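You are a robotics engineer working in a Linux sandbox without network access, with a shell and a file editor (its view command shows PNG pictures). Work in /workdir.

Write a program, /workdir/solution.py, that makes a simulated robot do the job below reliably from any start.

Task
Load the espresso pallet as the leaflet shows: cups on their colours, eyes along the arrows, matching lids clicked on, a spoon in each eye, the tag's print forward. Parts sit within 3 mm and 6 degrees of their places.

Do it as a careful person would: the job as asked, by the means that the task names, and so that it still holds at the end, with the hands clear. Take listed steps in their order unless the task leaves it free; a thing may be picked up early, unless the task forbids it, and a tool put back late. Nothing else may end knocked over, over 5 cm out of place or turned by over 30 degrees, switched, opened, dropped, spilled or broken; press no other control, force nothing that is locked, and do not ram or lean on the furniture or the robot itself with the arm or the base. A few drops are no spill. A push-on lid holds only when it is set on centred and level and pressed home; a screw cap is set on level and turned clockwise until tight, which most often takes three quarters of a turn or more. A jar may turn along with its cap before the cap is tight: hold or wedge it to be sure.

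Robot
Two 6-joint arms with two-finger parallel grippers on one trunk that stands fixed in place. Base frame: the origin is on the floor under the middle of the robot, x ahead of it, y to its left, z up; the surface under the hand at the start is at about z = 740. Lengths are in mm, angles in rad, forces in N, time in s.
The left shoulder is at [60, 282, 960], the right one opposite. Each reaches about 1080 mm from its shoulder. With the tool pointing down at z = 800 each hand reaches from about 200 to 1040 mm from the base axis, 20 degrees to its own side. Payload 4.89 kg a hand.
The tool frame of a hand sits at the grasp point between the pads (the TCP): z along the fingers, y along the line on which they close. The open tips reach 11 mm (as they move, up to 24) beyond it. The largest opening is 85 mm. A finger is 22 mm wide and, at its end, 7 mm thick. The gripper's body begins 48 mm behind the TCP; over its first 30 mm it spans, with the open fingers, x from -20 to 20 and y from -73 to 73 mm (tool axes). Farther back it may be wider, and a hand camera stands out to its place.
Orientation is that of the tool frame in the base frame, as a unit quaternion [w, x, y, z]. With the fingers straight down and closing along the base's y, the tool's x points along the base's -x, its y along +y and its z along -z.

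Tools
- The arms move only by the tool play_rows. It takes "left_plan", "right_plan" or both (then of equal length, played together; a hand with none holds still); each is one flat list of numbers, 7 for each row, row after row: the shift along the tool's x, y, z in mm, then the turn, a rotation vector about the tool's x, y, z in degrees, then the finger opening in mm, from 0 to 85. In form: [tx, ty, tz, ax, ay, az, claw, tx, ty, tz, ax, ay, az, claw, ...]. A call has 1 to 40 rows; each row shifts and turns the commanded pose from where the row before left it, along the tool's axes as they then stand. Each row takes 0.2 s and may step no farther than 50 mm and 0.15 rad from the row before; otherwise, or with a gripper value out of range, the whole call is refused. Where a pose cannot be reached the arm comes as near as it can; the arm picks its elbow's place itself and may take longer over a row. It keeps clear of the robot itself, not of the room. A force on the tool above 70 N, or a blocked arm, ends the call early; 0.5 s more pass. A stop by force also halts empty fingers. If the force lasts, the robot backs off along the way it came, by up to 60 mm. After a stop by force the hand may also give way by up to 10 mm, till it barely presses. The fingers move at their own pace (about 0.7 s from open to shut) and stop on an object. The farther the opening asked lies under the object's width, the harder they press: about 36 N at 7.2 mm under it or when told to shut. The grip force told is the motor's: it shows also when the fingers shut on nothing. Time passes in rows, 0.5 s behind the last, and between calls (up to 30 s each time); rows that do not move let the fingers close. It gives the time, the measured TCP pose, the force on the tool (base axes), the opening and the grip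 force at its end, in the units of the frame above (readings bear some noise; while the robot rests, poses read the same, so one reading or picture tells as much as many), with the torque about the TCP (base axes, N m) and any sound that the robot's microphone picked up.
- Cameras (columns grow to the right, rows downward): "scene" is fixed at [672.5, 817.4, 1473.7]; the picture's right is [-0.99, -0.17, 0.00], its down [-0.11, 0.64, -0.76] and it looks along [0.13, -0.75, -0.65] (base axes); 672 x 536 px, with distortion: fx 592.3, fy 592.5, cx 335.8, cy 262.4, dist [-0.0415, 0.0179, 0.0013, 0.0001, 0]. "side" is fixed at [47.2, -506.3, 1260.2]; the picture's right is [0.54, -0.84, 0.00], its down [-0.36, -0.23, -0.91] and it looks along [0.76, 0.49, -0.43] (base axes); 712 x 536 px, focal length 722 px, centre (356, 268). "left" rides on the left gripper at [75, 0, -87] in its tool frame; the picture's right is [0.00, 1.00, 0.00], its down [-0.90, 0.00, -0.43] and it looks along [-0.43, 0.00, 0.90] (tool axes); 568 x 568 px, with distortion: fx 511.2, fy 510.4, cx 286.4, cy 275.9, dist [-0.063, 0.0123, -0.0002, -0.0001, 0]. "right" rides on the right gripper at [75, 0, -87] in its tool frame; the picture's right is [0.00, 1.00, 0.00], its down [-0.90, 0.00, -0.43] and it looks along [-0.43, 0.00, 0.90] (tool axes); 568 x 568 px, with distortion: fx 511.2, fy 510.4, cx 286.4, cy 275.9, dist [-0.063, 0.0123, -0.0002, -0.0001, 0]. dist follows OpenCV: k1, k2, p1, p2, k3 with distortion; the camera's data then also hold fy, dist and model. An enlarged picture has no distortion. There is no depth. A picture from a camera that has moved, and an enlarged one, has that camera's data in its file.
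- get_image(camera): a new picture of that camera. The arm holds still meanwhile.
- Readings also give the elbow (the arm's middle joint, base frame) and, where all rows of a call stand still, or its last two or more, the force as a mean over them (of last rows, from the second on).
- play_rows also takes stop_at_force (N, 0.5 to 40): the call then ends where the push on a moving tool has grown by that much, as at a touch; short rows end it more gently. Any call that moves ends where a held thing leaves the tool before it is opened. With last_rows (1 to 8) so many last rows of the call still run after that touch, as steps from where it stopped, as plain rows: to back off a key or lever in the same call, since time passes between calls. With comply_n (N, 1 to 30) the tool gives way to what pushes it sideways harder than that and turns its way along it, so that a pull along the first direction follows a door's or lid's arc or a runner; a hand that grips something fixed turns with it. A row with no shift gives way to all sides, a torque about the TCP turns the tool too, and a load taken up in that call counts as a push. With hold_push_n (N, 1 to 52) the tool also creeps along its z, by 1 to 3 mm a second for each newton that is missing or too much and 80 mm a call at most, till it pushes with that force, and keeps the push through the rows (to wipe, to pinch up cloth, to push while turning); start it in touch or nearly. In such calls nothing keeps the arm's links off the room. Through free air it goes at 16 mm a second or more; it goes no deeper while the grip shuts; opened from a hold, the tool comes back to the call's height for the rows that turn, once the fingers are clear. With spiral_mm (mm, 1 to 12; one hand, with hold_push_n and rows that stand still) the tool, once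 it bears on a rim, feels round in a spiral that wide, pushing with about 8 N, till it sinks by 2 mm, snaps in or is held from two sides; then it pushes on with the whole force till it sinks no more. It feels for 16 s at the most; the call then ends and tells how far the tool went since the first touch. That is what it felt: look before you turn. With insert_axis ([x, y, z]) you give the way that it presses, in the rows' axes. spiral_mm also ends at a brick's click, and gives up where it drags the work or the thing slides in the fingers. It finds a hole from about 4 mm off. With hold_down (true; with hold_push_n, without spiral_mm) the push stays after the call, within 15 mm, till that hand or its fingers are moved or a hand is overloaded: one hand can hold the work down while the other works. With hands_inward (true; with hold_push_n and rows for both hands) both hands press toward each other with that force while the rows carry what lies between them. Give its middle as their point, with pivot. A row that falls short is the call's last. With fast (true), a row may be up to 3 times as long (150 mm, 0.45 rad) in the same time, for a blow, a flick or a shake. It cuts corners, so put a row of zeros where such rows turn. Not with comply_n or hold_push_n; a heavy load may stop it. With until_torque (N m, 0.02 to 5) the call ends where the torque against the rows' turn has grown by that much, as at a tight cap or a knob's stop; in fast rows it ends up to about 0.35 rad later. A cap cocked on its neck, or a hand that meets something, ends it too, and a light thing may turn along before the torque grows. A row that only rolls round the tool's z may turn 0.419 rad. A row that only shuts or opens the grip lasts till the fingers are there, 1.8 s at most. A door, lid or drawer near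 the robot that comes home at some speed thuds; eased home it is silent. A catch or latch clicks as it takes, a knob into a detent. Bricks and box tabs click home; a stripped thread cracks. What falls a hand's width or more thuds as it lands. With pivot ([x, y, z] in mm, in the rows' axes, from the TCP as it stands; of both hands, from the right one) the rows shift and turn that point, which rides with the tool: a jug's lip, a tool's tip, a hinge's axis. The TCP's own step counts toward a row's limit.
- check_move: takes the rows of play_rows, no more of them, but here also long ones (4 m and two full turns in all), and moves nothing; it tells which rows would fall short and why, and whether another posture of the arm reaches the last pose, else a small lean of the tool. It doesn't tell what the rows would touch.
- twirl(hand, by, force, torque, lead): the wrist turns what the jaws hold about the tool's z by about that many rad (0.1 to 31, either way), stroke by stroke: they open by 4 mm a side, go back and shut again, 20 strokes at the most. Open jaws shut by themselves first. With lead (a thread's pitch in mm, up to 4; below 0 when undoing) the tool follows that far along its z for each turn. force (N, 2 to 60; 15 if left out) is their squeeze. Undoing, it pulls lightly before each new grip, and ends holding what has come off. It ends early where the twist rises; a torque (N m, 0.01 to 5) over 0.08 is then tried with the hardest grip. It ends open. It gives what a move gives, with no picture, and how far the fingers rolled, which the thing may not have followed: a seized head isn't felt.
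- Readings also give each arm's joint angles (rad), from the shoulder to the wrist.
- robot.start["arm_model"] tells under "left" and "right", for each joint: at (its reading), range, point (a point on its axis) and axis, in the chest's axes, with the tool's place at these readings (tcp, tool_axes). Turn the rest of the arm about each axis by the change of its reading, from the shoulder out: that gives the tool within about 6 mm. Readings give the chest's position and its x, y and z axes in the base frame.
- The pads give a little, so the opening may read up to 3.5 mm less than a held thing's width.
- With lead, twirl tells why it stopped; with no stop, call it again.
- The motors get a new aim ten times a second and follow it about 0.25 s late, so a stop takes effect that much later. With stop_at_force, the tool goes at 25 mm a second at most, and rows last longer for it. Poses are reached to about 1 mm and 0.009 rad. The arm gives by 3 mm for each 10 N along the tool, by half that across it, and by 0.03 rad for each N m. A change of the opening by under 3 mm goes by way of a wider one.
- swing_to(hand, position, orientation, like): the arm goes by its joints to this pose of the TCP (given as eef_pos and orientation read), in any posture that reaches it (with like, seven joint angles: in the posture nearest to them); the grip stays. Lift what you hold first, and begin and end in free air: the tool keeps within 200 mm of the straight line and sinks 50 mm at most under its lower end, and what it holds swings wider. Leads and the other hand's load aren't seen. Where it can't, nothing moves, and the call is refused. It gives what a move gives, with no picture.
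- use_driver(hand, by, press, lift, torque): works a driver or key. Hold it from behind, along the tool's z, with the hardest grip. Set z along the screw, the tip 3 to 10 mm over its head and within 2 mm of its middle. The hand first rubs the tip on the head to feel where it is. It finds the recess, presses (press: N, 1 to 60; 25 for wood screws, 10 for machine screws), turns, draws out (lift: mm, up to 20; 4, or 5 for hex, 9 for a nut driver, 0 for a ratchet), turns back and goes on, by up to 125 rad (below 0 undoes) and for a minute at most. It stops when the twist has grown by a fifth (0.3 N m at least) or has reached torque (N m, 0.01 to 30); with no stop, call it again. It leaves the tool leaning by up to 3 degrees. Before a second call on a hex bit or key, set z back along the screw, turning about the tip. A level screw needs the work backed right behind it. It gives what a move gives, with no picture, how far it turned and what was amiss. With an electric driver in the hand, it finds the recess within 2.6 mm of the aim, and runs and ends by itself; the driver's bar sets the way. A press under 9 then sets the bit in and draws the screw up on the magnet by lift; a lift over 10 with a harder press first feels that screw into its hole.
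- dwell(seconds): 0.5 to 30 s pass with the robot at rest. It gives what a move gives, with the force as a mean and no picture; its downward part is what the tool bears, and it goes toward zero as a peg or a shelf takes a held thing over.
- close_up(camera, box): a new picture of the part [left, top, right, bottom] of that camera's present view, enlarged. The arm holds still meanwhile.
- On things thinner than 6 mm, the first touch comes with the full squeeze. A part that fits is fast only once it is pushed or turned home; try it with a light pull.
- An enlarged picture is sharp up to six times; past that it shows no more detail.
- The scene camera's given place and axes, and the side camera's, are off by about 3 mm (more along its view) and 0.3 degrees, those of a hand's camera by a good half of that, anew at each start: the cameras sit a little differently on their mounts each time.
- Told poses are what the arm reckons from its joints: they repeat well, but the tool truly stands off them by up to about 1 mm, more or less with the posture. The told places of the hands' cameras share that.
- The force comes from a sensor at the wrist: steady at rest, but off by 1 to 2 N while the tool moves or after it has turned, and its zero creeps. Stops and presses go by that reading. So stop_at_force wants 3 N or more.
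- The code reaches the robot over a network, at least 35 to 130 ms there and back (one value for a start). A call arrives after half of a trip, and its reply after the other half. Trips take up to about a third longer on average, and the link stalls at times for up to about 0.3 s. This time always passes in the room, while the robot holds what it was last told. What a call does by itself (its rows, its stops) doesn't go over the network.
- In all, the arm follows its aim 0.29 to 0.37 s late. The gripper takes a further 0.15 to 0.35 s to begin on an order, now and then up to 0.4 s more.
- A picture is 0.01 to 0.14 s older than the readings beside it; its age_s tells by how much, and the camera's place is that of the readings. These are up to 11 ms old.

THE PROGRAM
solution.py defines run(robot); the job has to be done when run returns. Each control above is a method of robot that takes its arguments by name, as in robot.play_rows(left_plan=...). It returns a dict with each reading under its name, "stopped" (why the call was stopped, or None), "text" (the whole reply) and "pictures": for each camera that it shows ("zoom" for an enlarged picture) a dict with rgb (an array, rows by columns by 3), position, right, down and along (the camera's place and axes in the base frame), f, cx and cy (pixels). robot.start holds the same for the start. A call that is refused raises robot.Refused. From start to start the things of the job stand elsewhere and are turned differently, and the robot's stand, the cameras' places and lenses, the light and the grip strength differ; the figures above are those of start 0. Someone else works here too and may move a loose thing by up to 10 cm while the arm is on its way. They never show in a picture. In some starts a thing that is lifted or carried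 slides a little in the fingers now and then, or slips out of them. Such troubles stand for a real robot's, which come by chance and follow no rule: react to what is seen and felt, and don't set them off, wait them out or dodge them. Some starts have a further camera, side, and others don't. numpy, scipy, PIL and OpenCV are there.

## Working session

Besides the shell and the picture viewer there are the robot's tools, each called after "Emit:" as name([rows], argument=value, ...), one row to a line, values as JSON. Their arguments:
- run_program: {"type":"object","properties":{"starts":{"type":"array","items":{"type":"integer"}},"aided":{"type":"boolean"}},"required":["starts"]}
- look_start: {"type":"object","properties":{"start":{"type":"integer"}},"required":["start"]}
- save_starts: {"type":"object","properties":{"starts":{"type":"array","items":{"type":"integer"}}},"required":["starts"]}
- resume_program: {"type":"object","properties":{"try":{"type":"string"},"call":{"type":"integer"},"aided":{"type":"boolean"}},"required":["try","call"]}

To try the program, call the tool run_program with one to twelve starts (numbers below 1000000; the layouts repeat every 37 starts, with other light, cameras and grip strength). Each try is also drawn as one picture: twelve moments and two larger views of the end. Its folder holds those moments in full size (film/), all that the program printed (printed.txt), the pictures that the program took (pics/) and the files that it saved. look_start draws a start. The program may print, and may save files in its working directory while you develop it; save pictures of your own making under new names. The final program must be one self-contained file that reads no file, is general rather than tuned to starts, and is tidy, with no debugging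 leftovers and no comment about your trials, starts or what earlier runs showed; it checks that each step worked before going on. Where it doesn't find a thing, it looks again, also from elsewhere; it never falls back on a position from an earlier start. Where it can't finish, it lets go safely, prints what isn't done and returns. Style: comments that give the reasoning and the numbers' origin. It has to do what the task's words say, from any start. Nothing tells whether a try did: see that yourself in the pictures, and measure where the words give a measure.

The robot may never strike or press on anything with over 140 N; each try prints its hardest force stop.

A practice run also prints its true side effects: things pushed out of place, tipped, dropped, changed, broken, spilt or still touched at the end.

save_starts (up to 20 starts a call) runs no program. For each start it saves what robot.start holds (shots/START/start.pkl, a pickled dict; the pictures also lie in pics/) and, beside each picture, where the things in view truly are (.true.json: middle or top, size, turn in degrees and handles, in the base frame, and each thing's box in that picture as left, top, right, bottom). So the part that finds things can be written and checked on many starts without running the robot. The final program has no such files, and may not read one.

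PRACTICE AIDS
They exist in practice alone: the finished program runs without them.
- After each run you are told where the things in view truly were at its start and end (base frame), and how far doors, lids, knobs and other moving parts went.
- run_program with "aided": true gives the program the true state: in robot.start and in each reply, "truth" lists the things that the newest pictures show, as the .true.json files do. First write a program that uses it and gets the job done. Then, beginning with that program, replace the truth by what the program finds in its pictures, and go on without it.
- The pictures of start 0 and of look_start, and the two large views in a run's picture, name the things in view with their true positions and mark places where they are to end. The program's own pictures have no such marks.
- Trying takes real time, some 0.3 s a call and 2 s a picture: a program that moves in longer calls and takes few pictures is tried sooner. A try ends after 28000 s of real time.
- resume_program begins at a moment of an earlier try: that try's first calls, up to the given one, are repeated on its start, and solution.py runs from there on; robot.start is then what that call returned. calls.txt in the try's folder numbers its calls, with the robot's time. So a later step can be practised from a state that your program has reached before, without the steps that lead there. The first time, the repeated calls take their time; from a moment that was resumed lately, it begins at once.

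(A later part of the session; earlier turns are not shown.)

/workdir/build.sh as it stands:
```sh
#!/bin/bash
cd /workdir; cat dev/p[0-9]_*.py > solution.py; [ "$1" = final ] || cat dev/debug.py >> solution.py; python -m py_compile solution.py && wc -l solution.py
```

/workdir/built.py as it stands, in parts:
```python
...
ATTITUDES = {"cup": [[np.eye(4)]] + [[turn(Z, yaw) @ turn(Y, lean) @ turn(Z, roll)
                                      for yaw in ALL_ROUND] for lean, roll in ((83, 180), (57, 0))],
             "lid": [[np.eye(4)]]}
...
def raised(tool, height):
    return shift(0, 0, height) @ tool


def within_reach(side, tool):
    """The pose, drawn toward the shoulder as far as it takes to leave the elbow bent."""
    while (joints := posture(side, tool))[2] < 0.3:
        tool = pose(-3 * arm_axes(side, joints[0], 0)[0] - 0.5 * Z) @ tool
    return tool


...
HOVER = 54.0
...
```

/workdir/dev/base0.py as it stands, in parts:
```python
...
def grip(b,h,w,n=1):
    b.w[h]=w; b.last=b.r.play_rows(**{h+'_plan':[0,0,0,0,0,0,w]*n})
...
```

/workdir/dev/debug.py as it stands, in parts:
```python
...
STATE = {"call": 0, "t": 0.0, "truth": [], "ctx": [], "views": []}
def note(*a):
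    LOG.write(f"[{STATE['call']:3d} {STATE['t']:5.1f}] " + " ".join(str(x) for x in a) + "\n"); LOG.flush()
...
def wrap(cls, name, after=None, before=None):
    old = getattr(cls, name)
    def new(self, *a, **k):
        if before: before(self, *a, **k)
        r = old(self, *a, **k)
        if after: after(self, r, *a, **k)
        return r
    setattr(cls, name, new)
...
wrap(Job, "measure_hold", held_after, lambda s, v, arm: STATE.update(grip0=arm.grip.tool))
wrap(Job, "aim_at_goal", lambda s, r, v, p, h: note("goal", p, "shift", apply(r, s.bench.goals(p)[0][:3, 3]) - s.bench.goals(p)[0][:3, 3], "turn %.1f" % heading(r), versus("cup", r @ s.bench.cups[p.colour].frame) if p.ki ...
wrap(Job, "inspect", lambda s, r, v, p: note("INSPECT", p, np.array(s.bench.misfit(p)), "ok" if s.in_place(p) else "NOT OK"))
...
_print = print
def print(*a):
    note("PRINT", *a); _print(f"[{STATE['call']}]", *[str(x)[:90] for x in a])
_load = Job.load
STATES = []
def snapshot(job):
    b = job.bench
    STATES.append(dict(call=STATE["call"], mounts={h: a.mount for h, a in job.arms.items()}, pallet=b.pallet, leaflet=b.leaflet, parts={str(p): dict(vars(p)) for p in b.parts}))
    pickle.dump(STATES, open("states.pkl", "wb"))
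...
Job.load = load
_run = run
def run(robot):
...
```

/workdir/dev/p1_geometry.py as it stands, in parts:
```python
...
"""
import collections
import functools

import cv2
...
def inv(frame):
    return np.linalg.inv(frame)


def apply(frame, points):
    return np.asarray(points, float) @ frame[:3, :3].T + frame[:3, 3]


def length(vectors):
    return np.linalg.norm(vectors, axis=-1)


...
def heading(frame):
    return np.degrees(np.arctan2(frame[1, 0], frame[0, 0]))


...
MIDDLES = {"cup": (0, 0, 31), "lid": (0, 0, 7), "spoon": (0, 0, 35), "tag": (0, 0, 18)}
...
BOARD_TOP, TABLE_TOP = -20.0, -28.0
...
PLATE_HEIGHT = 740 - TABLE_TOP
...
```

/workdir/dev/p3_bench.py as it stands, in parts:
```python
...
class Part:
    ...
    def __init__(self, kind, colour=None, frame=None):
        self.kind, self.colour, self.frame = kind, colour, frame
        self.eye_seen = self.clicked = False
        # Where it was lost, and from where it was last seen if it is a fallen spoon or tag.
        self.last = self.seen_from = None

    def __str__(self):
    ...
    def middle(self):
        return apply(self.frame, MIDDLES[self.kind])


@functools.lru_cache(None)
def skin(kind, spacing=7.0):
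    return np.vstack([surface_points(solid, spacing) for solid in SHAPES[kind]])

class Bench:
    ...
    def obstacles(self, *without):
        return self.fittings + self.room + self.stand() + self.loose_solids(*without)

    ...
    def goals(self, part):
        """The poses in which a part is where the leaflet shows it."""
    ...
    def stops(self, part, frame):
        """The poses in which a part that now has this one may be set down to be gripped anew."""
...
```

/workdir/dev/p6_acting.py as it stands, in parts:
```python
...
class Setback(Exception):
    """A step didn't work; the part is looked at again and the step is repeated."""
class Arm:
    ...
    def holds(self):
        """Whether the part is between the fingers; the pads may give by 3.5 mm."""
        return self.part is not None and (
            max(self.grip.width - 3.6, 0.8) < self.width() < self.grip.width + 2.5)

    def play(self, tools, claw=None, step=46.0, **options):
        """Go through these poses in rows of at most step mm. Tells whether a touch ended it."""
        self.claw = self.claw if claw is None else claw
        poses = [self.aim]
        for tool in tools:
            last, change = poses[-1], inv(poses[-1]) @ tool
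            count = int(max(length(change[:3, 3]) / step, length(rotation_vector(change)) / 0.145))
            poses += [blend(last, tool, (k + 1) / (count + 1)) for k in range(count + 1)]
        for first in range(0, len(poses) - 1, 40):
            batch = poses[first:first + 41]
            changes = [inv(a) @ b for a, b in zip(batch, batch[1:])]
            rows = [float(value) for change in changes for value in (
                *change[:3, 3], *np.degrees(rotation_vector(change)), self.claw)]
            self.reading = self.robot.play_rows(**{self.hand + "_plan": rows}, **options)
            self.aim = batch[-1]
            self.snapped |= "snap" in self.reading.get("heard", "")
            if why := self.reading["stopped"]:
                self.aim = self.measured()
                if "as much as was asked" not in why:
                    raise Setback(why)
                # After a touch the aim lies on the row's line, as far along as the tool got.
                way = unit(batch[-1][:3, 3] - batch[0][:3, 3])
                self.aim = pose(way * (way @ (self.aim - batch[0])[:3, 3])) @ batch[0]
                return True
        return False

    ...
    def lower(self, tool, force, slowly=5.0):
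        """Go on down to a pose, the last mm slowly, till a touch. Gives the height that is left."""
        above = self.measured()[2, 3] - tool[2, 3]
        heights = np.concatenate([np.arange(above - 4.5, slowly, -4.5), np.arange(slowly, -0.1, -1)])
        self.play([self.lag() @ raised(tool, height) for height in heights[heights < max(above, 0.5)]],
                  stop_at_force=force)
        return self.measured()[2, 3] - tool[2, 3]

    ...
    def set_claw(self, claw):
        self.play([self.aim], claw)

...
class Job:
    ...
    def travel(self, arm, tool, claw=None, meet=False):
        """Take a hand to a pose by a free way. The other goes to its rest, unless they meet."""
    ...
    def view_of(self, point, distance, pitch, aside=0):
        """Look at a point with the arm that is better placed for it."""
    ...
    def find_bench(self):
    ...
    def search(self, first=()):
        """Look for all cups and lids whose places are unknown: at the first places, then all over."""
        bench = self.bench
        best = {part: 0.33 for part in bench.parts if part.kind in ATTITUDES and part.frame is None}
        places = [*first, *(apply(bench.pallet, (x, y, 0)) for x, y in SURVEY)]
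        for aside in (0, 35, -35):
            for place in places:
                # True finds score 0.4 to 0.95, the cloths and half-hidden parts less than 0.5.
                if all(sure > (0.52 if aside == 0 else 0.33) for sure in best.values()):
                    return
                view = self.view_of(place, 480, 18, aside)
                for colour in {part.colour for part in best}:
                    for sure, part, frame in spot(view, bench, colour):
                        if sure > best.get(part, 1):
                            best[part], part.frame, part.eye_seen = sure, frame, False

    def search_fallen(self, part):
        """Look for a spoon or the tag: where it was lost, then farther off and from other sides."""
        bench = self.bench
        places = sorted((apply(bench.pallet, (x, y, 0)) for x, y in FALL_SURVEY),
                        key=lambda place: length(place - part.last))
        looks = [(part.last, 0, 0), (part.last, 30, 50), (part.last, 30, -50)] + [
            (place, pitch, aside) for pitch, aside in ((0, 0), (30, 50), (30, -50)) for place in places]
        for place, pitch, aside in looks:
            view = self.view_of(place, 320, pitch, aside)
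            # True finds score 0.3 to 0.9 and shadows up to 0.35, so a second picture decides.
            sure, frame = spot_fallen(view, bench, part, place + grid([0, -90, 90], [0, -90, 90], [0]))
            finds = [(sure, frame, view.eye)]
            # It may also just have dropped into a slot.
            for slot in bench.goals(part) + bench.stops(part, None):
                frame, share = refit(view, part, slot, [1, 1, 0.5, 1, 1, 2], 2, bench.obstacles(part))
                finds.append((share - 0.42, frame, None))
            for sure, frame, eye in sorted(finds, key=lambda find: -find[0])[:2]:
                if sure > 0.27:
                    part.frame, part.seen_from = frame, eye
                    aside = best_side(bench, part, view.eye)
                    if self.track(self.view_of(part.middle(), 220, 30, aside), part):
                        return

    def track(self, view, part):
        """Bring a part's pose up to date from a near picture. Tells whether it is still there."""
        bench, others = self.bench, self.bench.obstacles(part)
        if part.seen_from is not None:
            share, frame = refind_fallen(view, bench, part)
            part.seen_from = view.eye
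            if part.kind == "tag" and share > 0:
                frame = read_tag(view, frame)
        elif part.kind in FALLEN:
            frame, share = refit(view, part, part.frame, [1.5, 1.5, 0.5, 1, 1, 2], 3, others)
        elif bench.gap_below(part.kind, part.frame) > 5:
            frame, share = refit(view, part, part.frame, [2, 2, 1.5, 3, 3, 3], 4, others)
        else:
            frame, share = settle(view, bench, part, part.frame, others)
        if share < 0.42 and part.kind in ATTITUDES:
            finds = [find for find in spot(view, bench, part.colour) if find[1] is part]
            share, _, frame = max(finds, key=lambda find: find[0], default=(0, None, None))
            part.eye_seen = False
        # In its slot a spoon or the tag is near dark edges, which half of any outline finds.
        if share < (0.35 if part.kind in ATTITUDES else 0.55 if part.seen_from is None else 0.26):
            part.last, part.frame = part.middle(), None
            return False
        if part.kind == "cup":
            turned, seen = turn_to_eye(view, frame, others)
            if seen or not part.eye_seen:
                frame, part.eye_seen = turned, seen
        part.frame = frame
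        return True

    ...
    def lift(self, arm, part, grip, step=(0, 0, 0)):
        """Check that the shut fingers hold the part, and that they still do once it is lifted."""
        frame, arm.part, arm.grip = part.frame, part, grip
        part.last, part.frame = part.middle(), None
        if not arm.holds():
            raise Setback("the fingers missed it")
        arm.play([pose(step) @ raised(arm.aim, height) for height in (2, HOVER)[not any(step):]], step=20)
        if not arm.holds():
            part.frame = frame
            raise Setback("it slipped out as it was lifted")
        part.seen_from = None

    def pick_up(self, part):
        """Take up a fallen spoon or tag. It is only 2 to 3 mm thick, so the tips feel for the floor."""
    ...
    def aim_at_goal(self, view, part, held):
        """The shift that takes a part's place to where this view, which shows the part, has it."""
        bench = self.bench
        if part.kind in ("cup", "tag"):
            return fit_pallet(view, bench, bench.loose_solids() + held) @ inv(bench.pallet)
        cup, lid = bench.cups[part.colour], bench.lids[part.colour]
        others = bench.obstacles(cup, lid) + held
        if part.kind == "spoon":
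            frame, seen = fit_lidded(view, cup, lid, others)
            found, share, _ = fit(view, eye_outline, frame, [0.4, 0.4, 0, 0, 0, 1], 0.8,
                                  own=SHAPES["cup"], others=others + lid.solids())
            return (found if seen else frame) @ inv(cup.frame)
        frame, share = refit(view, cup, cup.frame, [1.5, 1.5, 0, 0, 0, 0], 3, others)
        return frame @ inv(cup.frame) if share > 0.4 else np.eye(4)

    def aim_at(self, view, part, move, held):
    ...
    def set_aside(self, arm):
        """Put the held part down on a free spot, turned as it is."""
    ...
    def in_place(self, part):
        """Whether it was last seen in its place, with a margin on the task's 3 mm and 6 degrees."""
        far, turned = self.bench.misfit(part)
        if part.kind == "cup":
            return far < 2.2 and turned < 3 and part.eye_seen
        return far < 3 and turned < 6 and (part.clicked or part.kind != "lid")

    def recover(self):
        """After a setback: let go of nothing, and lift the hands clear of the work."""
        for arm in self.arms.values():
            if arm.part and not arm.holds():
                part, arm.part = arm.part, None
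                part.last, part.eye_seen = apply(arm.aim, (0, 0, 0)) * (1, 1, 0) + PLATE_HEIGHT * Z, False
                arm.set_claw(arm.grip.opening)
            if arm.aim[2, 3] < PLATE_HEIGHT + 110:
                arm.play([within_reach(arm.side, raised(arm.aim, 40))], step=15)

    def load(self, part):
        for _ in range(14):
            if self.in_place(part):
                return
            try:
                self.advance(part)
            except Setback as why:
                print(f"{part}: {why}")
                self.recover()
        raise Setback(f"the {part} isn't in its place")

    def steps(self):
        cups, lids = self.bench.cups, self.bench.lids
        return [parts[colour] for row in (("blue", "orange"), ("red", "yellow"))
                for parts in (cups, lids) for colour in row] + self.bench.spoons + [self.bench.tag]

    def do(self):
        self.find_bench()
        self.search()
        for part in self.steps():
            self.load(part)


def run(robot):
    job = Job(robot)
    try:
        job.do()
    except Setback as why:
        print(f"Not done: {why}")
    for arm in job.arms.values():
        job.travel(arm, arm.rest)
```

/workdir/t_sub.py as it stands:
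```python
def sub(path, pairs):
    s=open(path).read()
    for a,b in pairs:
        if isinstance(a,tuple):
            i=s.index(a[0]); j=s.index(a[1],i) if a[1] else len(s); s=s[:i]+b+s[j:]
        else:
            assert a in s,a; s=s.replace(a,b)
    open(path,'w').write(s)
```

```bash
cd /workdir && cat > e1.py <<'E'
from t_sub import sub
sub('dev/p3_bench.py',[
('''        # Where it was lost, and from where it was last seen if it is a fallen spoon or tag.
        self.last = self.seen_from = None
''','''        # Where it was lost, where the fingers last shut on nothing, and, for a fallen spoon or
        # tag, from where it was last seen.
        self.last = self.missed = self.seen_from = None
'''),
('''        return apply(self.frame, MIDDLES[self.kind])

''','''        return apply(self.frame, MIDDLES[self.kind])

    def lose(self):
        self.last, self.frame, self.clicked = self.middle(), None, False

'''),
])
sub('dev/p6_acting.py',[
('''            for slot in bench.goals(part) + bench.stops(part, None):
                frame, share = refit(view, part, slot, [1, 1, 0.5, 1, 1, 2], 2, bench.obstacles(part))
                finds.append((share - 0.42, frame, None))
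''','''            for slot in bench.goals(part) + bench.stops(part, None):
                if part.missed is None or length(slot[:3, 3] - part.missed) > 5:
                    frame, share = refit(view, part, slot, [1, 1, 0.5, 1, 1, 2], 2, others)
                    finds.append((share - 0.42, frame, None))
'''),
('''        bench = self.bench
        places = sorted(''','''        bench, others = self.bench, self.bench.obstacles(part)
        places = sorted('''),
('''        if share < (0.35 if part.kind in ATTITUDES else 0.55 if part.seen_from is None else 0.26):
            part.last, part.frame = part.middle(), None
''','''        if share < (0.35 if part.kind in ATTITUDES else 0.42 if part.seen_from is None else 0.26):
            part.lose()
'''),
('''        # In its slot a spoon or the tag is near dark edges, which half of any outline finds.
''','''        # In its slot a spoon or the tag is near dark edges, which part of any outline finds.
'''),
('''        part.last, part.frame = part.middle(), None
        if not arm.holds():
            raise Setback("the fingers missed it")
''','''        part.lose()
        if not arm.holds():
            part.missed = frame[:3, 3]
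            raise Setback("the fingers missed it")
'''),
('''        part.seen_from = None

    def pick_up''','''        part.missed = part.seen_from = None

    def pick_up'''),
('''        return frame @ inv(cup.frame) if share > 0.4 else np.eye(4)
''','''        if share < 0.3:
            cup.lose()
            raise Setback("its cup isn't to be seen")
        return frame @ inv(cup.frame)
'''),
('''            part.last, part.frame = part.middle(), None

    def advance''','''            part.lose()

    def advance'''),
(('    def recover(self):',None),'''    def recover(self):
        """After a setback: note what has slipped out, and lift the hands clear of the work."""
        for arm in self.arms.values():
            if arm.part and not arm.holds():
                part, arm.part = arm.part, None
                part.last, part.eye_seen = arm.aim[:3, 3] * (1, 1, 0) + PLATE_HEIGHT * Z, False
                arm.set_claw(arm.grip.opening)
            if arm.aim[2, 3] < PLATE_HEIGHT + 110:
                arm.play([within_reach(arm.side, raised(arm.aim, 40))], step=15)

    def open_steps(self):
        """The parts that aren't in their places, in the leaflet's order."""
        bench = self.bench
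        order = [parts[colour] for row in (("blue", "orange"), ("red", "yellow"))
                 for parts in (bench.cups, bench.lids) for colour in row]
        return [part for part in order + bench.spoons + [bench.tag] if not self.in_place(part)]

    def load(self):
        """Work on the first open step till none is left. A toppled cup takes up to four moves."""
        tries, troubled = collections.Counter(), False
        while parts := self.open_steps():
            tries[parts[0]] += 1
            if tries[parts[0]] > 16:
                raise Setback(f"the {parts[0]} can't be brought to its place")
            try:
                if troubled:
                    self.recover()
                troubled = False
                self.advance(parts[0])
            except Setback as why:
                print(f"{parts[0]}: {why}; trying again")
                troubled = True

    def review(self):
        """Look the loaded pallet over, since a later step may have upset an earlier one."""
        bench = self.bench
        unseen = [*bench.lids.values(), *bench.spoons, bench.tag]
        for y, aside in ((60, -30), (-60, 30), (0, 0), (70, 40), (-70, -40)):
            view = self.view_of(apply(bench.pallet, (-10, y, 45)), 260, 25, aside)
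            unseen = [part for part in unseen if refit(view, part, part.frame, [2, 2, 1, 1, 1, 1], 3,
                                                       bench.obstacles(part))[1] < 0.45]
            if not unseen:
                return
        for part in unseen:
            part.lose()

    def do(self):
        self.find_bench()
        self.search()
        self.load()
        self.review()
        self.load()

    def let_go(self, arm):
        """Put down what a hand still holds: on a free spot, or else on what is below it."""
        try:
            self.set_aside(arm)
        except Setback:
            if arm.holds():
                arm.lower(raised(arm.aim, PLATE_HEIGHT + TABLE_TOP - arm.aim[2, 3]), 3)
            arm.part = None
            arm.set_claw(arm.grip.opening)
            arm.play([raised(arm.aim, HOVER)], step=15)

    def withdraw(self):
        """Leave the bench with empty hands, whatever has gone before."""
        with contextlib.suppress(Setback):
            self.recover()
        for arm in self.arms.values():
            with contextlib.suppress(Setback):
                if arm.part:
                    self.let_go(arm)
                self.travel(arm, arm.rest)


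def run(robot):
    job = Job(robot)
    try:
        job.do()
    except Setback as why:
        missing = ", ".join(map(str, job.open_steps())) if job.bench else "all parts"
        print(f"Not done: {why}. Still to be loaded: {missing}.")
    job.withdraw()
'''),
('''            self.reading = self.robot.play_rows(**{self.hand + "_plan": rows}, **options)
''','''            try:
                self.reading = self.robot.play_rows(**{self.hand + "_plan": rows}, **options)
            except self.robot.Refused as why:
                raise Setback(why) from why
'''),
])
sub('dev/p1_geometry.py',[('import collections\n','import collections\nimport contextlib\n')])
sub('dev/debug.py',[(('_load = Job.load\n','STATES = []'),''),
(('def load(self, part):','_run = run'),'''def before_advance(s, p):
    if STATE.get("cur") is not p: snapshot(s); note("LOAD", p)
    STATE["cur"] = p
wrap(Job, "advance", None, before_advance)
SKIP = set()
_open, _load = Job.open_steps, Job.load
Job.open_steps = lambda s: [p for p in _open(s) if p not in SKIP and not (p.kind in ("lid", "spoon") and s.bench.cups[p.colour] in SKIP)]
def load(self):
    while True:
        try:
            return _load(self)
        except Setback as why:
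            print("FAILED", why); SKIP.add(self.open_steps()[0]); self.withdraw()
Job.load = load
_review = Job.review
def review(self):
    if SKIP: return
    global refit
    old = refit
    def refit(v, p, *a, **k):
        r = old(v, p, *a, **k); note("review", p, "%.2f" % r[1]); return r
    try: _review(self)
    finally: refit = old
Job.review = review
'''),
('''"turn %.1f" % heading(r), ''','''"turn %.1f share %.2f" % (heading(r), STATE.get("share", 0)), '''),
('''    note("PRINT", *a); _print(f"[{STATE['call']}]", *[str(x)[:90] for x in a])''',
'''    note("PRINT", *a)
    if a != STATE.get("said"): _print(f"[{STATE['call']}]", *[str(x).replace("; trying again", "")[:90] for x in a])
    STATE["said"] = a'''),
])
E
python e1.py && ./build.sh
```

```text
2277 solution.py
```

Emit:
run_program(starts=[78,79,83,84,87,89,92,93,94,95,97,104], aided=true)

```text
start 78: the program ran to its end; ended at 512 s after 280 calls; force stops 0; side effects: none; picture: runs/020_start78/film.png
truly, at the start (base frame, mm): espresso cup middle [788.0, 195.0, 779.0], turned -83.0 degrees; tasting spoon middle [715.0, -115.0, 787.0], turned -90.0 degrees; espresso cup middle [887.0, 218.0, 779.0], turned -160.0 degrees; tasting spoon middle [715.0, -165.0, 787.0], turned -90.0 degrees; espresso cup middle [621.0, 81.0, 771.0], turned -176.0 degrees; tasting spoon middle [715.0, -215.0, 787.0], turned -90.0 degrees; espresso cup middle [981.0, 376.0, 771.0], turned 127.0 degrees; tasting spoon middle [715.0, -265.0, 787.0], turned -90.0 degrees; batch tag middle [700.0, 235.0, 766.0], turned -90.0 degrees; espresso lid middle [647.0, -309.0, 752.0], turned -3.0 degrees; espresso lid middle [767.0, -335.0, 752.0], turned 150.0 degrees; espresso lid middle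 [947.0, -252.0, 754.0], turned 41.0 degrees; espresso lid middle [650.0, -95.0, 753.0], turned 25.0 degrees; espresso pallet middle [815.0, 15.0, 765.0], turned -90.0 degrees; cup set board middle [800.0, 15.0, 768.0], turned -90.0 degrees
truly, at the end (base frame, mm): espresso cup middle [870.0, 68.0, 799.0], turned 91.0 degrees; tasting spoon middle [870.0, 97.0, 809.0], turned 88.0 degrees; espresso cup middle [871.0, -39.0, 799.0], turned -87.0 degrees; tasting spoon middle [779.0, 98.0, 809.0], turned 89.0 degrees; espresso cup middle [780.0, 68.0, 799.0], turned 91.0 degrees; tasting spoon middle [873.0, -69.0, 809.0], turned -91.0 degrees; espresso cup middle [780.0, -38.0, 799.0], turned -91.0 degrees; tasting spoon middle [779.0, -68.0, 809.0], turned -93.0 degrees; batch tag middle [720.0, 14.0, 786.0], turned -90.0 degrees; espresso lid middle [870.0, 60.0, 829.0], turned 158.0 degrees; espresso lid middle [870.0, -30.0, 829.0], turned -118.0 degrees; espresso lid middle [780.0, 60.0, 829.0], turned 71.0 degrees; espresso lid middle [780.0, -30.0, 829.0], turned 38.0 degrees
[24] blue cup: stopped in row 8 (left hand): the held thing left the tool; the commanded pose i
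[52] orange cup: stopped in row 10 (left hand): the held thing left the tool; the commanded pos
[144] red lid: it lies otherwise than it seemed
calls 280 t 512.1 cpu 37

start 79: the program ran to its end; ended at 687 s after 346 calls; force stops 0; side effects: none; picture: runs/020_start79/film.png
truly, at the start (base frame, mm): espresso cup middle [726.0, 283.0, 771.0], turned 161.0 degrees; tasting spoon middle [815.0, -15.0, 787.0], turned -90.0 degrees; espresso cup middle [945.0, 307.0, 779.0], turned 26.0 degrees; tasting spoon middle [815.0, -65.0, 787.0], turned -90.0 degrees; espresso cup middle [952.0, 420.0, 779.0], turned -78.0 degrees; tasting spoon middle [815.0, -115.0, 787.0], turned -90.0 degrees; espresso cup middle [728.0, 129.0, 771.0], turned -154.0 degrees; tasting spoon middle [815.0, -165.0, 787.0], turned -90.0 degrees; batch tag middle [800.0, 335.0, 766.0], turned -90.0 degrees; espresso lid middle [906.0, -151.0, 755.0], turned -156.0 degrees; espresso lid middle [725.0, -136.0, 747.0], turned -165.0 degrees; espresso lid middle [1006.0, -196.0, 755.0], turned -49.0 degrees; espresso lid middle [750.0, -240.0, 751.0], turned 47.0 degrees
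truly, at the end (base frame, mm): espresso cup middle [971.0, 169.0, 799.0], turned 88.0 degrees; tasting spoon middle [973.0, 199.0, 809.0], turned 89.0 degrees; espresso cup middle [971.0, 61.0, 799.0], turned -91.0 degrees; tasting spoon middle [882.0, 198.0, 809.0], turned 89.0 degrees; espresso cup middle [881.0, 168.0, 799.0], turned 88.0 degrees; tasting spoon middle [971.0, 32.0, 809.0], turned -90.0 degrees; espresso cup middle [880.0, 62.0, 799.0], turned -90.0 degrees; tasting spoon middle [881.0, 33.0, 809.0], turned -88.0 degrees; batch tag middle [820.0, 114.0, 786.0], turned -90.0 degrees; espresso lid middle [971.0, 161.0, 829.0], turned 172.0 degrees; espresso lid middle [971.0, 70.0, 829.0], turned -151.0 degrees; espresso lid middle [881.0, 160.0, 829.0], turned -20.0 degrees; espresso lid middle [880.0, 71.0, 829.0], turned 62.0 degrees
[75] blue lid: its cup isn't to be seen
[96] blue cup: it isn't to be seen
calls 346 t 686.6 cpu 69

start 83: the program ran to its end; ended at 535 s after 300 calls; force stops 0; side effects: none; picture: runs/020_start83/film.png
truly, at the start (base frame, mm): espresso cup middle [609.0, 327.0, 759.0], turned 86.0 degrees; tasting spoon middle [715.0, -65.0, 787.0], turned -90.0 degrees; espresso cup middle [890.0, 285.0, 779.0], turned 53.0 degrees; tasting spoon middle [715.0, -115.0, 787.0], turned -90.0 degrees; espresso cup middle [802.0, 454.0, 759.0], turned -6.0 degrees; tasting spoon middle [715.0, -165.0, 787.0], turned -90.0 degrees; espresso cup middle [925.0, 480.0, 771.0], turned -9.0 degrees; tasting spoon middle [715.0, -215.0, 787.0], turned -90.0 degrees; batch tag middle [700.0, 285.0, 766.0], turned -90.0 degrees; espresso lid middle [620.0, -105.0, 747.0], turned -60.0 degrees;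 espresso lid middle [654.0, -300.0, 747.0], turned -41.0 degrees; espresso lid middle [767.0, -284.0, 752.0], turned -106.0 degrees; espresso lid middle [1035.0, -207.0, 747.0], turned -5.0 degrees; espresso pallet middle [815.0, 65.0, 765.0], turned -90.0 degrees; cup set board middle [800.0, 65.0, 768.0], turned -90.0 degrees
truly, at the end (base frame, mm): espresso cup middle [871.0, 119.0, 799.0], turned 92.0 degrees; tasting spoon middle [870.0, 148.0, 809.0], turned 93.0 degrees; espresso cup middle [871.0, 10.0, 799.0], turned -88.0 degrees; tasting spoon middle [781.0, 147.0, 809.0], turned 90.0 degrees; espresso cup middle [781.0, 118.0, 799.0], turned 90.0 degrees; tasting spoon middle [872.0, -20.0, 809.0], turned -89.0 degrees; espresso cup middle [780.0, 10.0, 799.0], turned -91.0 degrees; tasting spoon middle [779.0, -19.0, 809.0], turned -91.0 degrees; batch tag middle [720.0, 65.0, 786.0], turned -90.0 degrees; espresso lid middle [871.0, 110.0, 829.0], turned -43.0 degrees; espresso lid middle [871.0, 19.0, 829.0], turned -39.0 degrees; espresso lid middle [781.0, 109.0, 829.0], turned -1.0 degrees; espresso lid middle [780.0, 19.0, 829.0], turned 24.0 degrees
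[113] red cup: it lies otherwise than it seemed
calls 300 t 534.8 cpu 38

start 84: the program ran to its end; ended at 431 s after 251 calls; force stops 0; side effects: none; picture: runs/020_start84/film.png
truly, at the start (base frame, mm): espresso cup middle [766.0, 361.0, 771.0], turned -110.0 degrees; tasting spoon middle [765.0, -165.0, 787.0], turned -90.0 degrees; espresso cup middle [960.0, 266.0, 779.0], turned -80.0 degrees; tasting spoon middle [765.0, -215.0, 787.0], turned -90.0 degrees; espresso cup middle [681.0, 44.0, 771.0], turned 133.0 degrees; tasting spoon middle [765.0, -265.0, 787.0], turned -90.0 degrees; espresso cup middle [867.0, 123.0, 779.0], turned -105.0 degrees; tasting spoon middle [765.0, -315.0, 787.0], turned -90.0 degrees; batch tag middle [750.0, 185.0, 766.0], turned -90.0 degrees; espresso lid middle [769.0, -368.0, 755.0], turned 88.0 degrees; espresso lid middle [974.0, -355.0, 754.0], turned -149.0 degrees; espresso lid middle [948.0, -251.0, 755.0], turned -133.0 degrees; espresso lid middle [687.0, -169.0, 752.0], turned -11.0 degrees
truly, at the end (base frame, mm): espresso cup middle [920.0, 18.0, 799.0], turned 90.0 degrees; tasting spoon middle [921.0, 47.0, 809.0], turned 89.0 degrees; espresso cup middle [921.0, -88.0, 799.0], turned -90.0 degrees; tasting spoon middle [832.0, 48.0, 809.0], turned 89.0 degrees; espresso cup middle [831.0, 19.0, 799.0], turned 91.0 degrees; tasting spoon middle [922.0, -117.0, 809.0], turned -89.0 degrees; espresso cup middle [830.0, -88.0, 799.0], turned -91.0 degrees; tasting spoon middle [830.0, -117.0, 809.0], turned -93.0 degrees; batch tag middle [770.0, -36.0, 786.0], turned -90.0 degrees; espresso lid middle [920.0, 9.0, 829.0], turned 73.0 degrees; espresso lid middle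 [921.0, -79.0, 829.0], turned -103.0 degrees; espresso lid middle [832.0, 10.0, 829.0], turned -103.0 degrees; espresso lid middle [830.0, -79.0, 829.0], turned -11.0 degrees
calls 251 t 430.6 cpu 31

start 87: the program ran to its end; ended at 484 s after 280 calls; force stops 0; side effects: none; picture: runs/020_start87/film.png
truly, at the start (base frame, mm): espresso cup middle [787.0, 399.0, 771.0], turned 91.0 degrees; tasting spoon middle [715.0, -115.0, 787.0], turned -90.0 degrees; espresso cup middle [776.0, 207.0, 779.0], turned -122.0 degrees; tasting spoon middle [715.0, -165.0, 787.0], turned -90.0 degrees; espresso cup middle [899.0, 171.0, 779.0], turned 146.0 degrees; tasting spoon middle [715.0, -215.0, 787.0], turned -90.0 degrees; espresso cup middle [1043.0, 282.0, 771.0], turned 165.0 degrees; tasting spoon middle [715.0, -265.0, 787.0], turned -90.0 degrees; batch tag middle [700.0, 235.0, 766.0], turned -90.0 degrees; espresso lid middle [933.0, -288.0, 755.0], turned -169.0 degrees; espresso lid middle [648.0, -226.0, 753.0], turned 102.0 degrees; espresso lid middle [844.0, -360.0, 747.0], turned 72.0 degrees; espresso lid middle [649.0, -42.0, 753.0], turned 32.0 degrees
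truly, at the end (base frame, mm): espresso cup middle [870.0, 69.0, 799.0], turned 88.0 degrees; tasting spoon middle [872.0, 98.0, 809.0], turned 91.0 degrees; espresso cup middle [870.0, -39.0, 799.0], turned -89.0 degrees; tasting spoon middle [784.0, 97.0, 809.0], turned 87.0 degrees; espresso cup middle [781.0, 68.0, 799.0], turned 86.0 degrees; tasting spoon middle [870.0, -68.0, 809.0], turned -90.0 degrees; espresso cup middle [780.0, -37.0, 799.0], turned -90.0 degrees; tasting spoon middle [780.0, -66.0, 809.0], turned -91.0 degrees; batch tag middle [720.0, 15.0, 786.0], turned -90.0 degrees; espresso lid middle [870.0, 60.0, 829.0], turned -141.0 degrees; espresso lid middle [870.0, -30.0, 829.0], turned -18.0 degrees; espresso lid middle [780.0, 59.0, 829.0], turned 169.0 degrees; espresso lid middle [780.0, -29.0, 829.0], turned 48.0 degrees
[120] red lid: it lies otherwise than it seemed
[136] red lid: it didn't click
[138] red lid: it sits otherwise in the hand than it seemed
[147] red lid: it didn't click
calls 280 t 484.0 cpu 32

start 89: the program ran to its end; ended at 601 s after 321 calls; force stops 0; side effects: none; picture: runs/020_start89/film.png
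truly, at the start (base frame, mm): espresso cup middle [771.0, 130.0, 779.0], turned -180.0 degrees; tasting spoon middle [715.0, -165.0, 787.0], turned -90.0 degrees; espresso cup middle [993.0, 301.0, 771.0], turned -40.0 degrees; tasting spoon middle [715.0, -215.0, 787.0], turned -90.0 degrees; espresso cup middle [634.0, 57.0, 771.0], turned 85.0 degrees; tasting spoon middle [715.0, -265.0, 787.0], turned -90.0 degrees; espresso cup middle [773.0, 317.0, 771.0], turned -112.0 degrees; tasting spoon middle [715.0, -315.0, 787.0], turned -90.0 degrees; batch tag middle [700.0, 185.0, 766.0], turned -90.0 degrees; espresso lid middle [651.0, -343.0, 753.0], turned 9.0 degrees; espresso lid middle [648.0, -146.0, 753.0], turned 88.0 degrees; espresso lid middle [906.0, -255.0, 755.0], turned -101.0 degrees; espresso lid middle [790.0, -362.0, 755.0], turned -62.0 degrees; espresso pallet middle [815.0, -35.0, 765.0], turned -90.0 degrees; cup set board middle [800.0, -35.0, 768.0], turned -90.0 degrees
truly, at the end (base frame, mm): espresso cup middle [872.0, 18.0, 799.0], turned 89.0 degrees; tasting spoon middle [873.0, 48.0, 809.0], turned 89.0 degrees; espresso cup middle [871.0, -87.0, 799.0], turned -90.0 degrees; tasting spoon middle [782.0, 48.0, 809.0], turned 90.0 degrees; espresso cup middle [782.0, 18.0, 799.0], turned 90.0 degrees; tasting spoon middle [871.0, -116.0, 809.0], turned -90.0 degrees; espresso cup middle [781.0, -90.0, 799.0], turned -90.0 degrees; tasting spoon middle [781.0, -119.0, 809.0], turned -90.0 degrees; batch tag middle [721.0, -35.0, 786.0], turned -90.0 degrees; espresso lid middle [872.0, 10.0, 829.0], turned -52.0 degrees; espresso lid middle [871.0, -79.0, 829.0], turned -4.0 degrees; espresso lid middle [781.0, 10.0,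 829.0], turned -87.0 degrees; espresso lid middle [781.0, -81.0, 829.0], turned -47.0 degrees
[56] blue lid: its cup isn't to be seen
[239] yellow spoon: stopped in row 10 (right hand): the held thing left the tool; the commanded 
calls 321 t 600.9 cpu 55

start 92: the program ran to its end; ended at 552 s after 289 calls; force stops 0; side effects: none; picture: runs/020_start92/film.png
truly, at the start (base frame, mm): espresso cup middle [626.0, 213.0, 771.0], turned 160.0 degrees; tasting spoon middle [715.0, -15.0, 787.0], turned -90.0 degrees; espresso cup middle [858.0, 412.0, 779.0], turned -170.0 degrees; tasting spoon middle [715.0, -65.0, 787.0], turned -90.0 degrees; espresso cup middle [741.0, 428.0, 779.0], turned 12.0 degrees; tasting spoon middle [715.0, -115.0, 787.0], turned -90.0 degrees; espresso cup middle [638.0, 403.0, 771.0], turned 75.0 degrees; tasting spoon middle [715.0, -165.0, 787.0], turned -90.0 degrees; batch tag middle [700.0, 335.0, 766.0], turned -90.0 degrees; espresso lid middle [920.0, -172.0, 755.0], turned -100.0 degrees; espresso lid middle [625.0, -160.0, 747.0], turned 94.0 degrees; espresso lid middle [845.0, -56.0, 755.0], turned 88.0 degrees; espresso lid middle [879.0, -264.0, 747.0], turned 157.0 degrees; espresso pallet middle [815.0, 115.0, 765.0], turned -90.0 degrees; cup set board middle [800.0, 115.0, 768.0], turned -90.0 degrees
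truly, at the end (base frame, mm): espresso cup middle [870.0, 168.0, 799.0], turned 93.0 degrees; tasting spoon middle [868.0, 198.0, 809.0], turned 92.0 degrees; espresso cup middle [872.0, 63.0, 799.0], turned -86.0 degrees; tasting spoon middle [781.0, 198.0, 809.0], turned 90.0 degrees; espresso cup middle [781.0, 169.0, 799.0], turned 90.0 degrees; tasting spoon middle [874.0, 34.0, 809.0], turned -91.0 degrees; espresso cup middle [780.0, 62.0, 799.0], turned -89.0 degrees; tasting spoon middle [780.0, 33.0, 809.0], turned -90.0 degrees; batch tag middle [720.0, 115.0, 786.0], turned -90.0 degrees; espresso lid middle [870.0, 160.0, 829.0], turned -69.0 degrees; espresso lid middle [871.0, 71.0, 829.0], turned 114.0 degrees; espresso lid middle [781.0, 161.0, 829.0], turned 104.0 degrees; espresso lid middle [780.0, 71.0, 829.0], turned 144.0 degrees
[245] orange spoon: no grip leads to its place
[245] FAILED the orange spoon can't be brought to its place
calls 289 t 552.3 cpu 56

start 93: the program ran to its end; ended at 405 s after 216 calls; force stops 0; side effects: none; picture: runs/020_start93/film.png
truly, at the start (base frame, mm): espresso cup middle [624.0, 269.0, 771.0], turned -104.0 degrees; tasting spoon middle [715.0, -115.0, 787.0], turned -90.0 degrees; espresso cup middle [609.0, 146.0, 759.0], turned -110.0 degrees; tasting spoon middle [715.0, -165.0, 787.0], turned -90.0 degrees; espresso cup middle [824.0, 288.0, 779.0], turned -164.0 degrees; tasting spoon middle [715.0, -215.0, 787.0], turned -90.0 degrees; espresso cup middle [886.0, 180.0, 779.0], turned -180.0 degrees; tasting spoon middle [715.0, -265.0, 787.0], turned -90.0 degrees; batch tag middle [700.0, 235.0, 766.0], turned -90.0 degrees; espresso lid middle [892.0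, -147.0, 755.0], turned 142.0 degrees; espresso lid middle [651.0, -269.0, 753.0], turned -115.0 degrees; espresso lid middle [623.0, -135.0, 747.0], turned 123.0 degrees; espresso lid middle [651.0, 47.0, 753.0], turned -15.0 degrees; espresso pallet middle [815.0, 15.0, 765.0], turned -90.0 degrees; cup set board middle [800.0, 15.0, 768.0], turned -90.0 degrees
truly, at the end (base frame, mm): espresso cup middle [872.0, 69.0, 799.0], turned 91.0 degrees; tasting spoon middle [871.0, 99.0, 809.0], turned 89.0 degrees; espresso cup middle [609.0, 146.0, 759.0], turned -110.0 degrees; tasting spoon middle [781.0, 98.0, 809.0], turned 91.0 degrees; espresso cup middle [781.0, 69.0, 799.0], turned 90.0 degrees; tasting spoon middle [715.0, -215.0, 787.0], turned -90.0 degrees; espresso cup middle [780.0, -39.0, 799.0], turned -89.0 degrees; tasting spoon middle [780.0, -68.0, 809.0], turned -90.0 degrees; batch tag middle [720.0, 15.0, 786.0], turned -90.0 degrees; espresso lid middle [872.0, 61.0, 829.0], turned 158.0 degrees; espresso lid middle [651.0, -269.0, 753.0], turned -115.0 degrees; espresso lid middle [781.0, 60.0, 829.0], turned 138.0 degrees; espresso lid middle [780.0, -30.0, 829.0], turned 1.0 degrees
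[36] orange cup: there is no free way for the hand
[36] FAILED the orange cup can't be brought to its place
calls 216 t 405.4 cpu 51

start 94: the program ran to its end; ended at 672 s after 349 calls; force stops 0; side effects: none; picture: runs/020_start94/film.png
truly, at the start (base frame, mm): espresso cup middle [708.0, 84.0, 759.0], turned 85.0 degrees; tasting spoon middle [815.0, -215.0, 787.0], turned -90.0 degrees; espresso cup middle [856.0, 158.0, 779.0], turned -85.0 degrees; tasting spoon middle [815.0, -265.0, 787.0], turned -90.0 degrees; espresso cup middle [1006.0, 84.0, 779.0], turned 85.0 degrees; tasting spoon middle [815.0, -315.0, 787.0], turned -90.0 degrees; espresso cup middle [933.0, 294.0, 771.0], turned 29.0 degrees; tasting spoon middle [815.0, -365.0, 787.0], turned -90.0 degrees; batch tag middle [800.0, 135.0, 766.0], turned -90.0 degrees; espresso lid middle [999.0, -485.0, 747.0], turned -1.0 degrees; espresso lid middle [743.0, -246.0, 752.0], turned 40.0 degrees; espresso lid middle [795.0, -431.0, 753.0], turned -36.0 degrees; espresso lid middle [950.0, -256.0, 755.0], turned -96.0 degrees; espresso pallet middle [915.0, -85.0, 765.0], turned -90.0 degrees; cup set board middle [900.0, -85.0, 768.0], turned -90.0 degrees
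truly, at the end (base frame, mm): espresso cup middle [972.0, -32.0, 799.0], turned 90.0 degrees; tasting spoon middle [972.0, -3.0, 809.0], turned 88.0 degrees; espresso cup middle [972.0, -139.0, 799.0], turned -90.0 degrees; tasting spoon middle [880.0, -4.0, 809.0], turned 90.0 degrees; espresso cup middle [881.0, -33.0, 799.0], turned 92.0 degrees; tasting spoon middle [973.0, -169.0, 809.0], turned -93.0 degrees; espresso cup middle [881.0, -140.0, 799.0], turned -90.0 degrees; tasting spoon middle [881.0, -170.0, 809.0], turned -90.0 degrees; batch tag middle [820.0, -86.0, 786.0], turned -90.0 degrees; espresso lid middle [972.0, -41.0, 829.0], turned 64.0 degrees; espresso lid middle [972.0, -131.0, 829.0], turned -51.0 degrees; espresso lid middle [881.0, -41.0, 829.0], turned 55.0 degrees; espresso lid middle [881.0, -131.0, 829.0], turned -83.0 degrees
[73] blue lid: stopped in row 3 (right hand): the held thing left the tool; the commanded pose 
[103] orange lid: its cup isn't to be seen
calls 349 t 672.0 cpu 47

start 95: the program ran to its end; ended at 514 s after 272 calls; force stops 0; side effects: none; picture: runs/020_start95/film.png
truly, at the start (base frame, mm): espresso cup middle [863.0, 311.0, 759.0], turned 172.0 degrees; tasting spoon middle [715.0, -215.0, 787.0], turned -90.0 degrees; espresso cup middle [891.0, 101.0, 779.0], turned 172.0 degrees; tasting spoon middle [715.0, -265.0, 787.0], turned -90.0 degrees; espresso cup middle [719.0, 232.0, 779.0], turned -88.0 degrees; tasting spoon middle [715.0, -315.0, 787.0], turned -90.0 degrees; espresso cup middle [1018.0, 202.0, 771.0], turned 133.0 degrees; tasting spoon middle [715.0, -365.0, 787.0], turned -90.0 degrees; batch tag middle [700.0, 135.0, 766.0], turned -90.0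 degrees; espresso lid middle [825.0, -275.0, 755.0], turned 120.0 degrees; espresso lid middle [873.0, -477.0, 747.0], turned -81.0 degrees; espresso lid middle [636.0, -9.0, 751.0], turned 8.0 degrees; espresso lid middle [919.0, -242.0, 755.0], turned 155.0 degrees; espresso pallet middle [815.0, -85.0, 765.0], turned -90.0 degrees; cup set board middle [800.0, -85.0, 768.0], turned -90.0 degrees
truly, at the end (base frame, mm): espresso cup middle [872.0, -31.0, 799.0], turned 89.0 degrees; tasting spoon middle [872.0, -1.0, 809.0], turned 88.0 degrees; espresso cup middle [871.0, -137.0, 799.0], turned -89.0 degrees; tasting spoon middle [779.0, -1.0, 809.0], turned 92.0 degrees; espresso cup middle [780.0, -31.0, 799.0], turned 92.0 degrees; tasting spoon middle [872.0, -167.0, 809.0], turned -90.0 degrees; espresso cup middle [781.0, -138.0, 799.0], turned -90.0 degrees; tasting spoon middle [781.0, -166.0, 809.0], turned -91.0 degrees; batch tag middle [720.0, -85.0, 786.0], turned -90.0 degrees; espresso lid middle [872.0, -39.0, 829.0], turned 134.0 degrees; espresso lid middle [871.0, -129.0, 829.0], turned -51.0 degrees; espresso lid middle [780.0, -40.0, 829.0], turned 25.0 degrees; espresso lid middle [781.0, -129.0, 829.0], turned 170.0 degrees
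calls 272 t 513.6 cpu 34

start 97: the program ran to its end; ended at 494 s after 275 calls; force stops 0; side effects: none; picture: runs/020_start97/film.png
truly, at the start (base frame, mm): espresso cup middle [820.0, 304.0, 779.0], turned 31.0 degrees; tasting spoon middle [765.0, -65.0, 787.0], turned -90.0 degrees; espresso cup middle [929.0, 245.0, 779.0], turned -66.0 degrees; tasting spoon middle [765.0, -115.0, 787.0], turned -90.0 degrees; espresso cup middle [824.0, 461.0, 759.0], turned 1.0 degrees; tasting spoon middle [765.0, -165.0, 787.0], turned -90.0 degrees; espresso cup middle [650.0, 278.0, 771.0], turned -92.0 degrees; tasting spoon middle [765.0, -215.0, 787.0], turned -90.0 degrees; batch tag middle [750.0, 285.0, 766.0], turned -90.0 degrees; espresso lid middle [857.0, -238.0, 755.0], turned -133.0 degrees; espresso lid middle [701.0, -52.0, 753.0], turned -39.0 degrees; espresso lid middle [839.0, -98.0, 755.0], turned -60.0 degrees; espresso lid middle [711.0, -297.0, 751.0], turned -75.0 degrees
truly, at the end (base frame, mm): espresso cup middle [920.0, 119.0, 799.0], turned 92.0 degrees; tasting spoon middle [920.0, 148.0, 809.0], turned 91.0 degrees; espresso cup middle [921.0, 13.0, 799.0], turned -90.0 degrees; tasting spoon middle [832.0, 149.0, 809.0], turned 89.0 degrees; espresso cup middle [831.0, 119.0, 799.0], turned 90.0 degrees; tasting spoon middle [921.0, -17.0, 809.0], turned -90.0 degrees; espresso cup middle [830.0, 12.0, 799.0], turned -91.0 degrees; tasting spoon middle [830.0, -17.0, 809.0], turned -91.0 degrees; batch tag middle [770.0, 65.0, 786.0], turned -90.0 degrees; espresso lid middle [921.0, 110.0, 829.0], turned -116.0 degrees; espresso lid middle [921.0, 21.0, 829.0], turned 83.0 degrees; espresso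 lid middle [831.0, 110.0, 829.0], turned -46.0 degrees; espresso lid middle [831.0, 20.0, 829.0], turned 15.0 degrees
[89] red cup: it lies otherwise than it seemed
calls 275 t 494.2 cpu 35

start 104: the program ran to its end; ended at 512 s after 273 calls; force stops 0; side effects: none; picture: runs/020_start104/film.png
truly, at the start (base frame, mm): espresso cup middle [626.0, 275.0, 771.0], turned -52.0 degrees; tasting spoon middle [715.0, -115.0, 787.0], turned -90.0 degrees; espresso cup middle [793.0, 435.0, 771.0], turned 50.0 degrees; tasting spoon middle [715.0, -165.0, 787.0], turned -90.0 degrees; espresso cup middle [996.0, 360.0, 760.0], turned 94.0 degrees; tasting spoon middle [715.0, -215.0, 787.0], turned -90.0 degrees; espresso cup middle [918.0, 205.0, 779.0], turned 55.0 degrees; tasting spoon middle [715.0, -265.0, 787.0], turned -90.0 degrees; batch tag middle [700.0, 235.0, 766.0], turned -90.0 degrees; espresso lid middle [909.0, -303.0, 755.0], turned 30.0 degrees; espresso lid middle [661.0, -143.0, 755.0], turned 93.0 degrees; espresso lid middle [890.0, -150.0, 755.0], turned -90.0 degrees; espresso lid middle [645.0, -283.0, 752.0], turned -90.0 degrees; espresso pallet middle [815.0, 15.0, 765.0], turned -90.0 degrees; cup set board middle [800.0, 15.0, 768.0], turned -90.0 degrees
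truly, at the end (base frame, mm): espresso cup middle [872.0, 68.0, 799.0], turned 90.0 degrees; tasting spoon middle [871.0, 97.0, 809.0], turned 91.0 degrees; espresso cup middle [870.0, -40.0, 799.0], turned -93.0 degrees; tasting spoon middle [782.0, 96.0, 809.0], turned 88.0 degrees; espresso cup middle [782.0, 68.0, 799.0], turned 90.0 degrees; tasting spoon middle [869.0, -69.0, 809.0], turned -91.0 degrees; espresso cup middle [780.0, -39.0, 799.0], turned -91.0 degrees; tasting spoon middle [779.0, -69.0, 809.0], turned -92.0 degrees; batch tag middle [720.0, 15.0, 786.0], turned -90.0 degrees; espresso lid middle [872.0, 59.0, 829.0], turned 59.0 degrees; espresso lid middle [871.0, -31.0, 829.0], turned 106.0 degrees; espresso lid middle [782.0, 59.0, 829.0], turned -45.0 degrees; espresso lid middle [780.0, -31.0, 829.0], turned -76.0 degrees
calls 273 t 512.4 cpu 41
```

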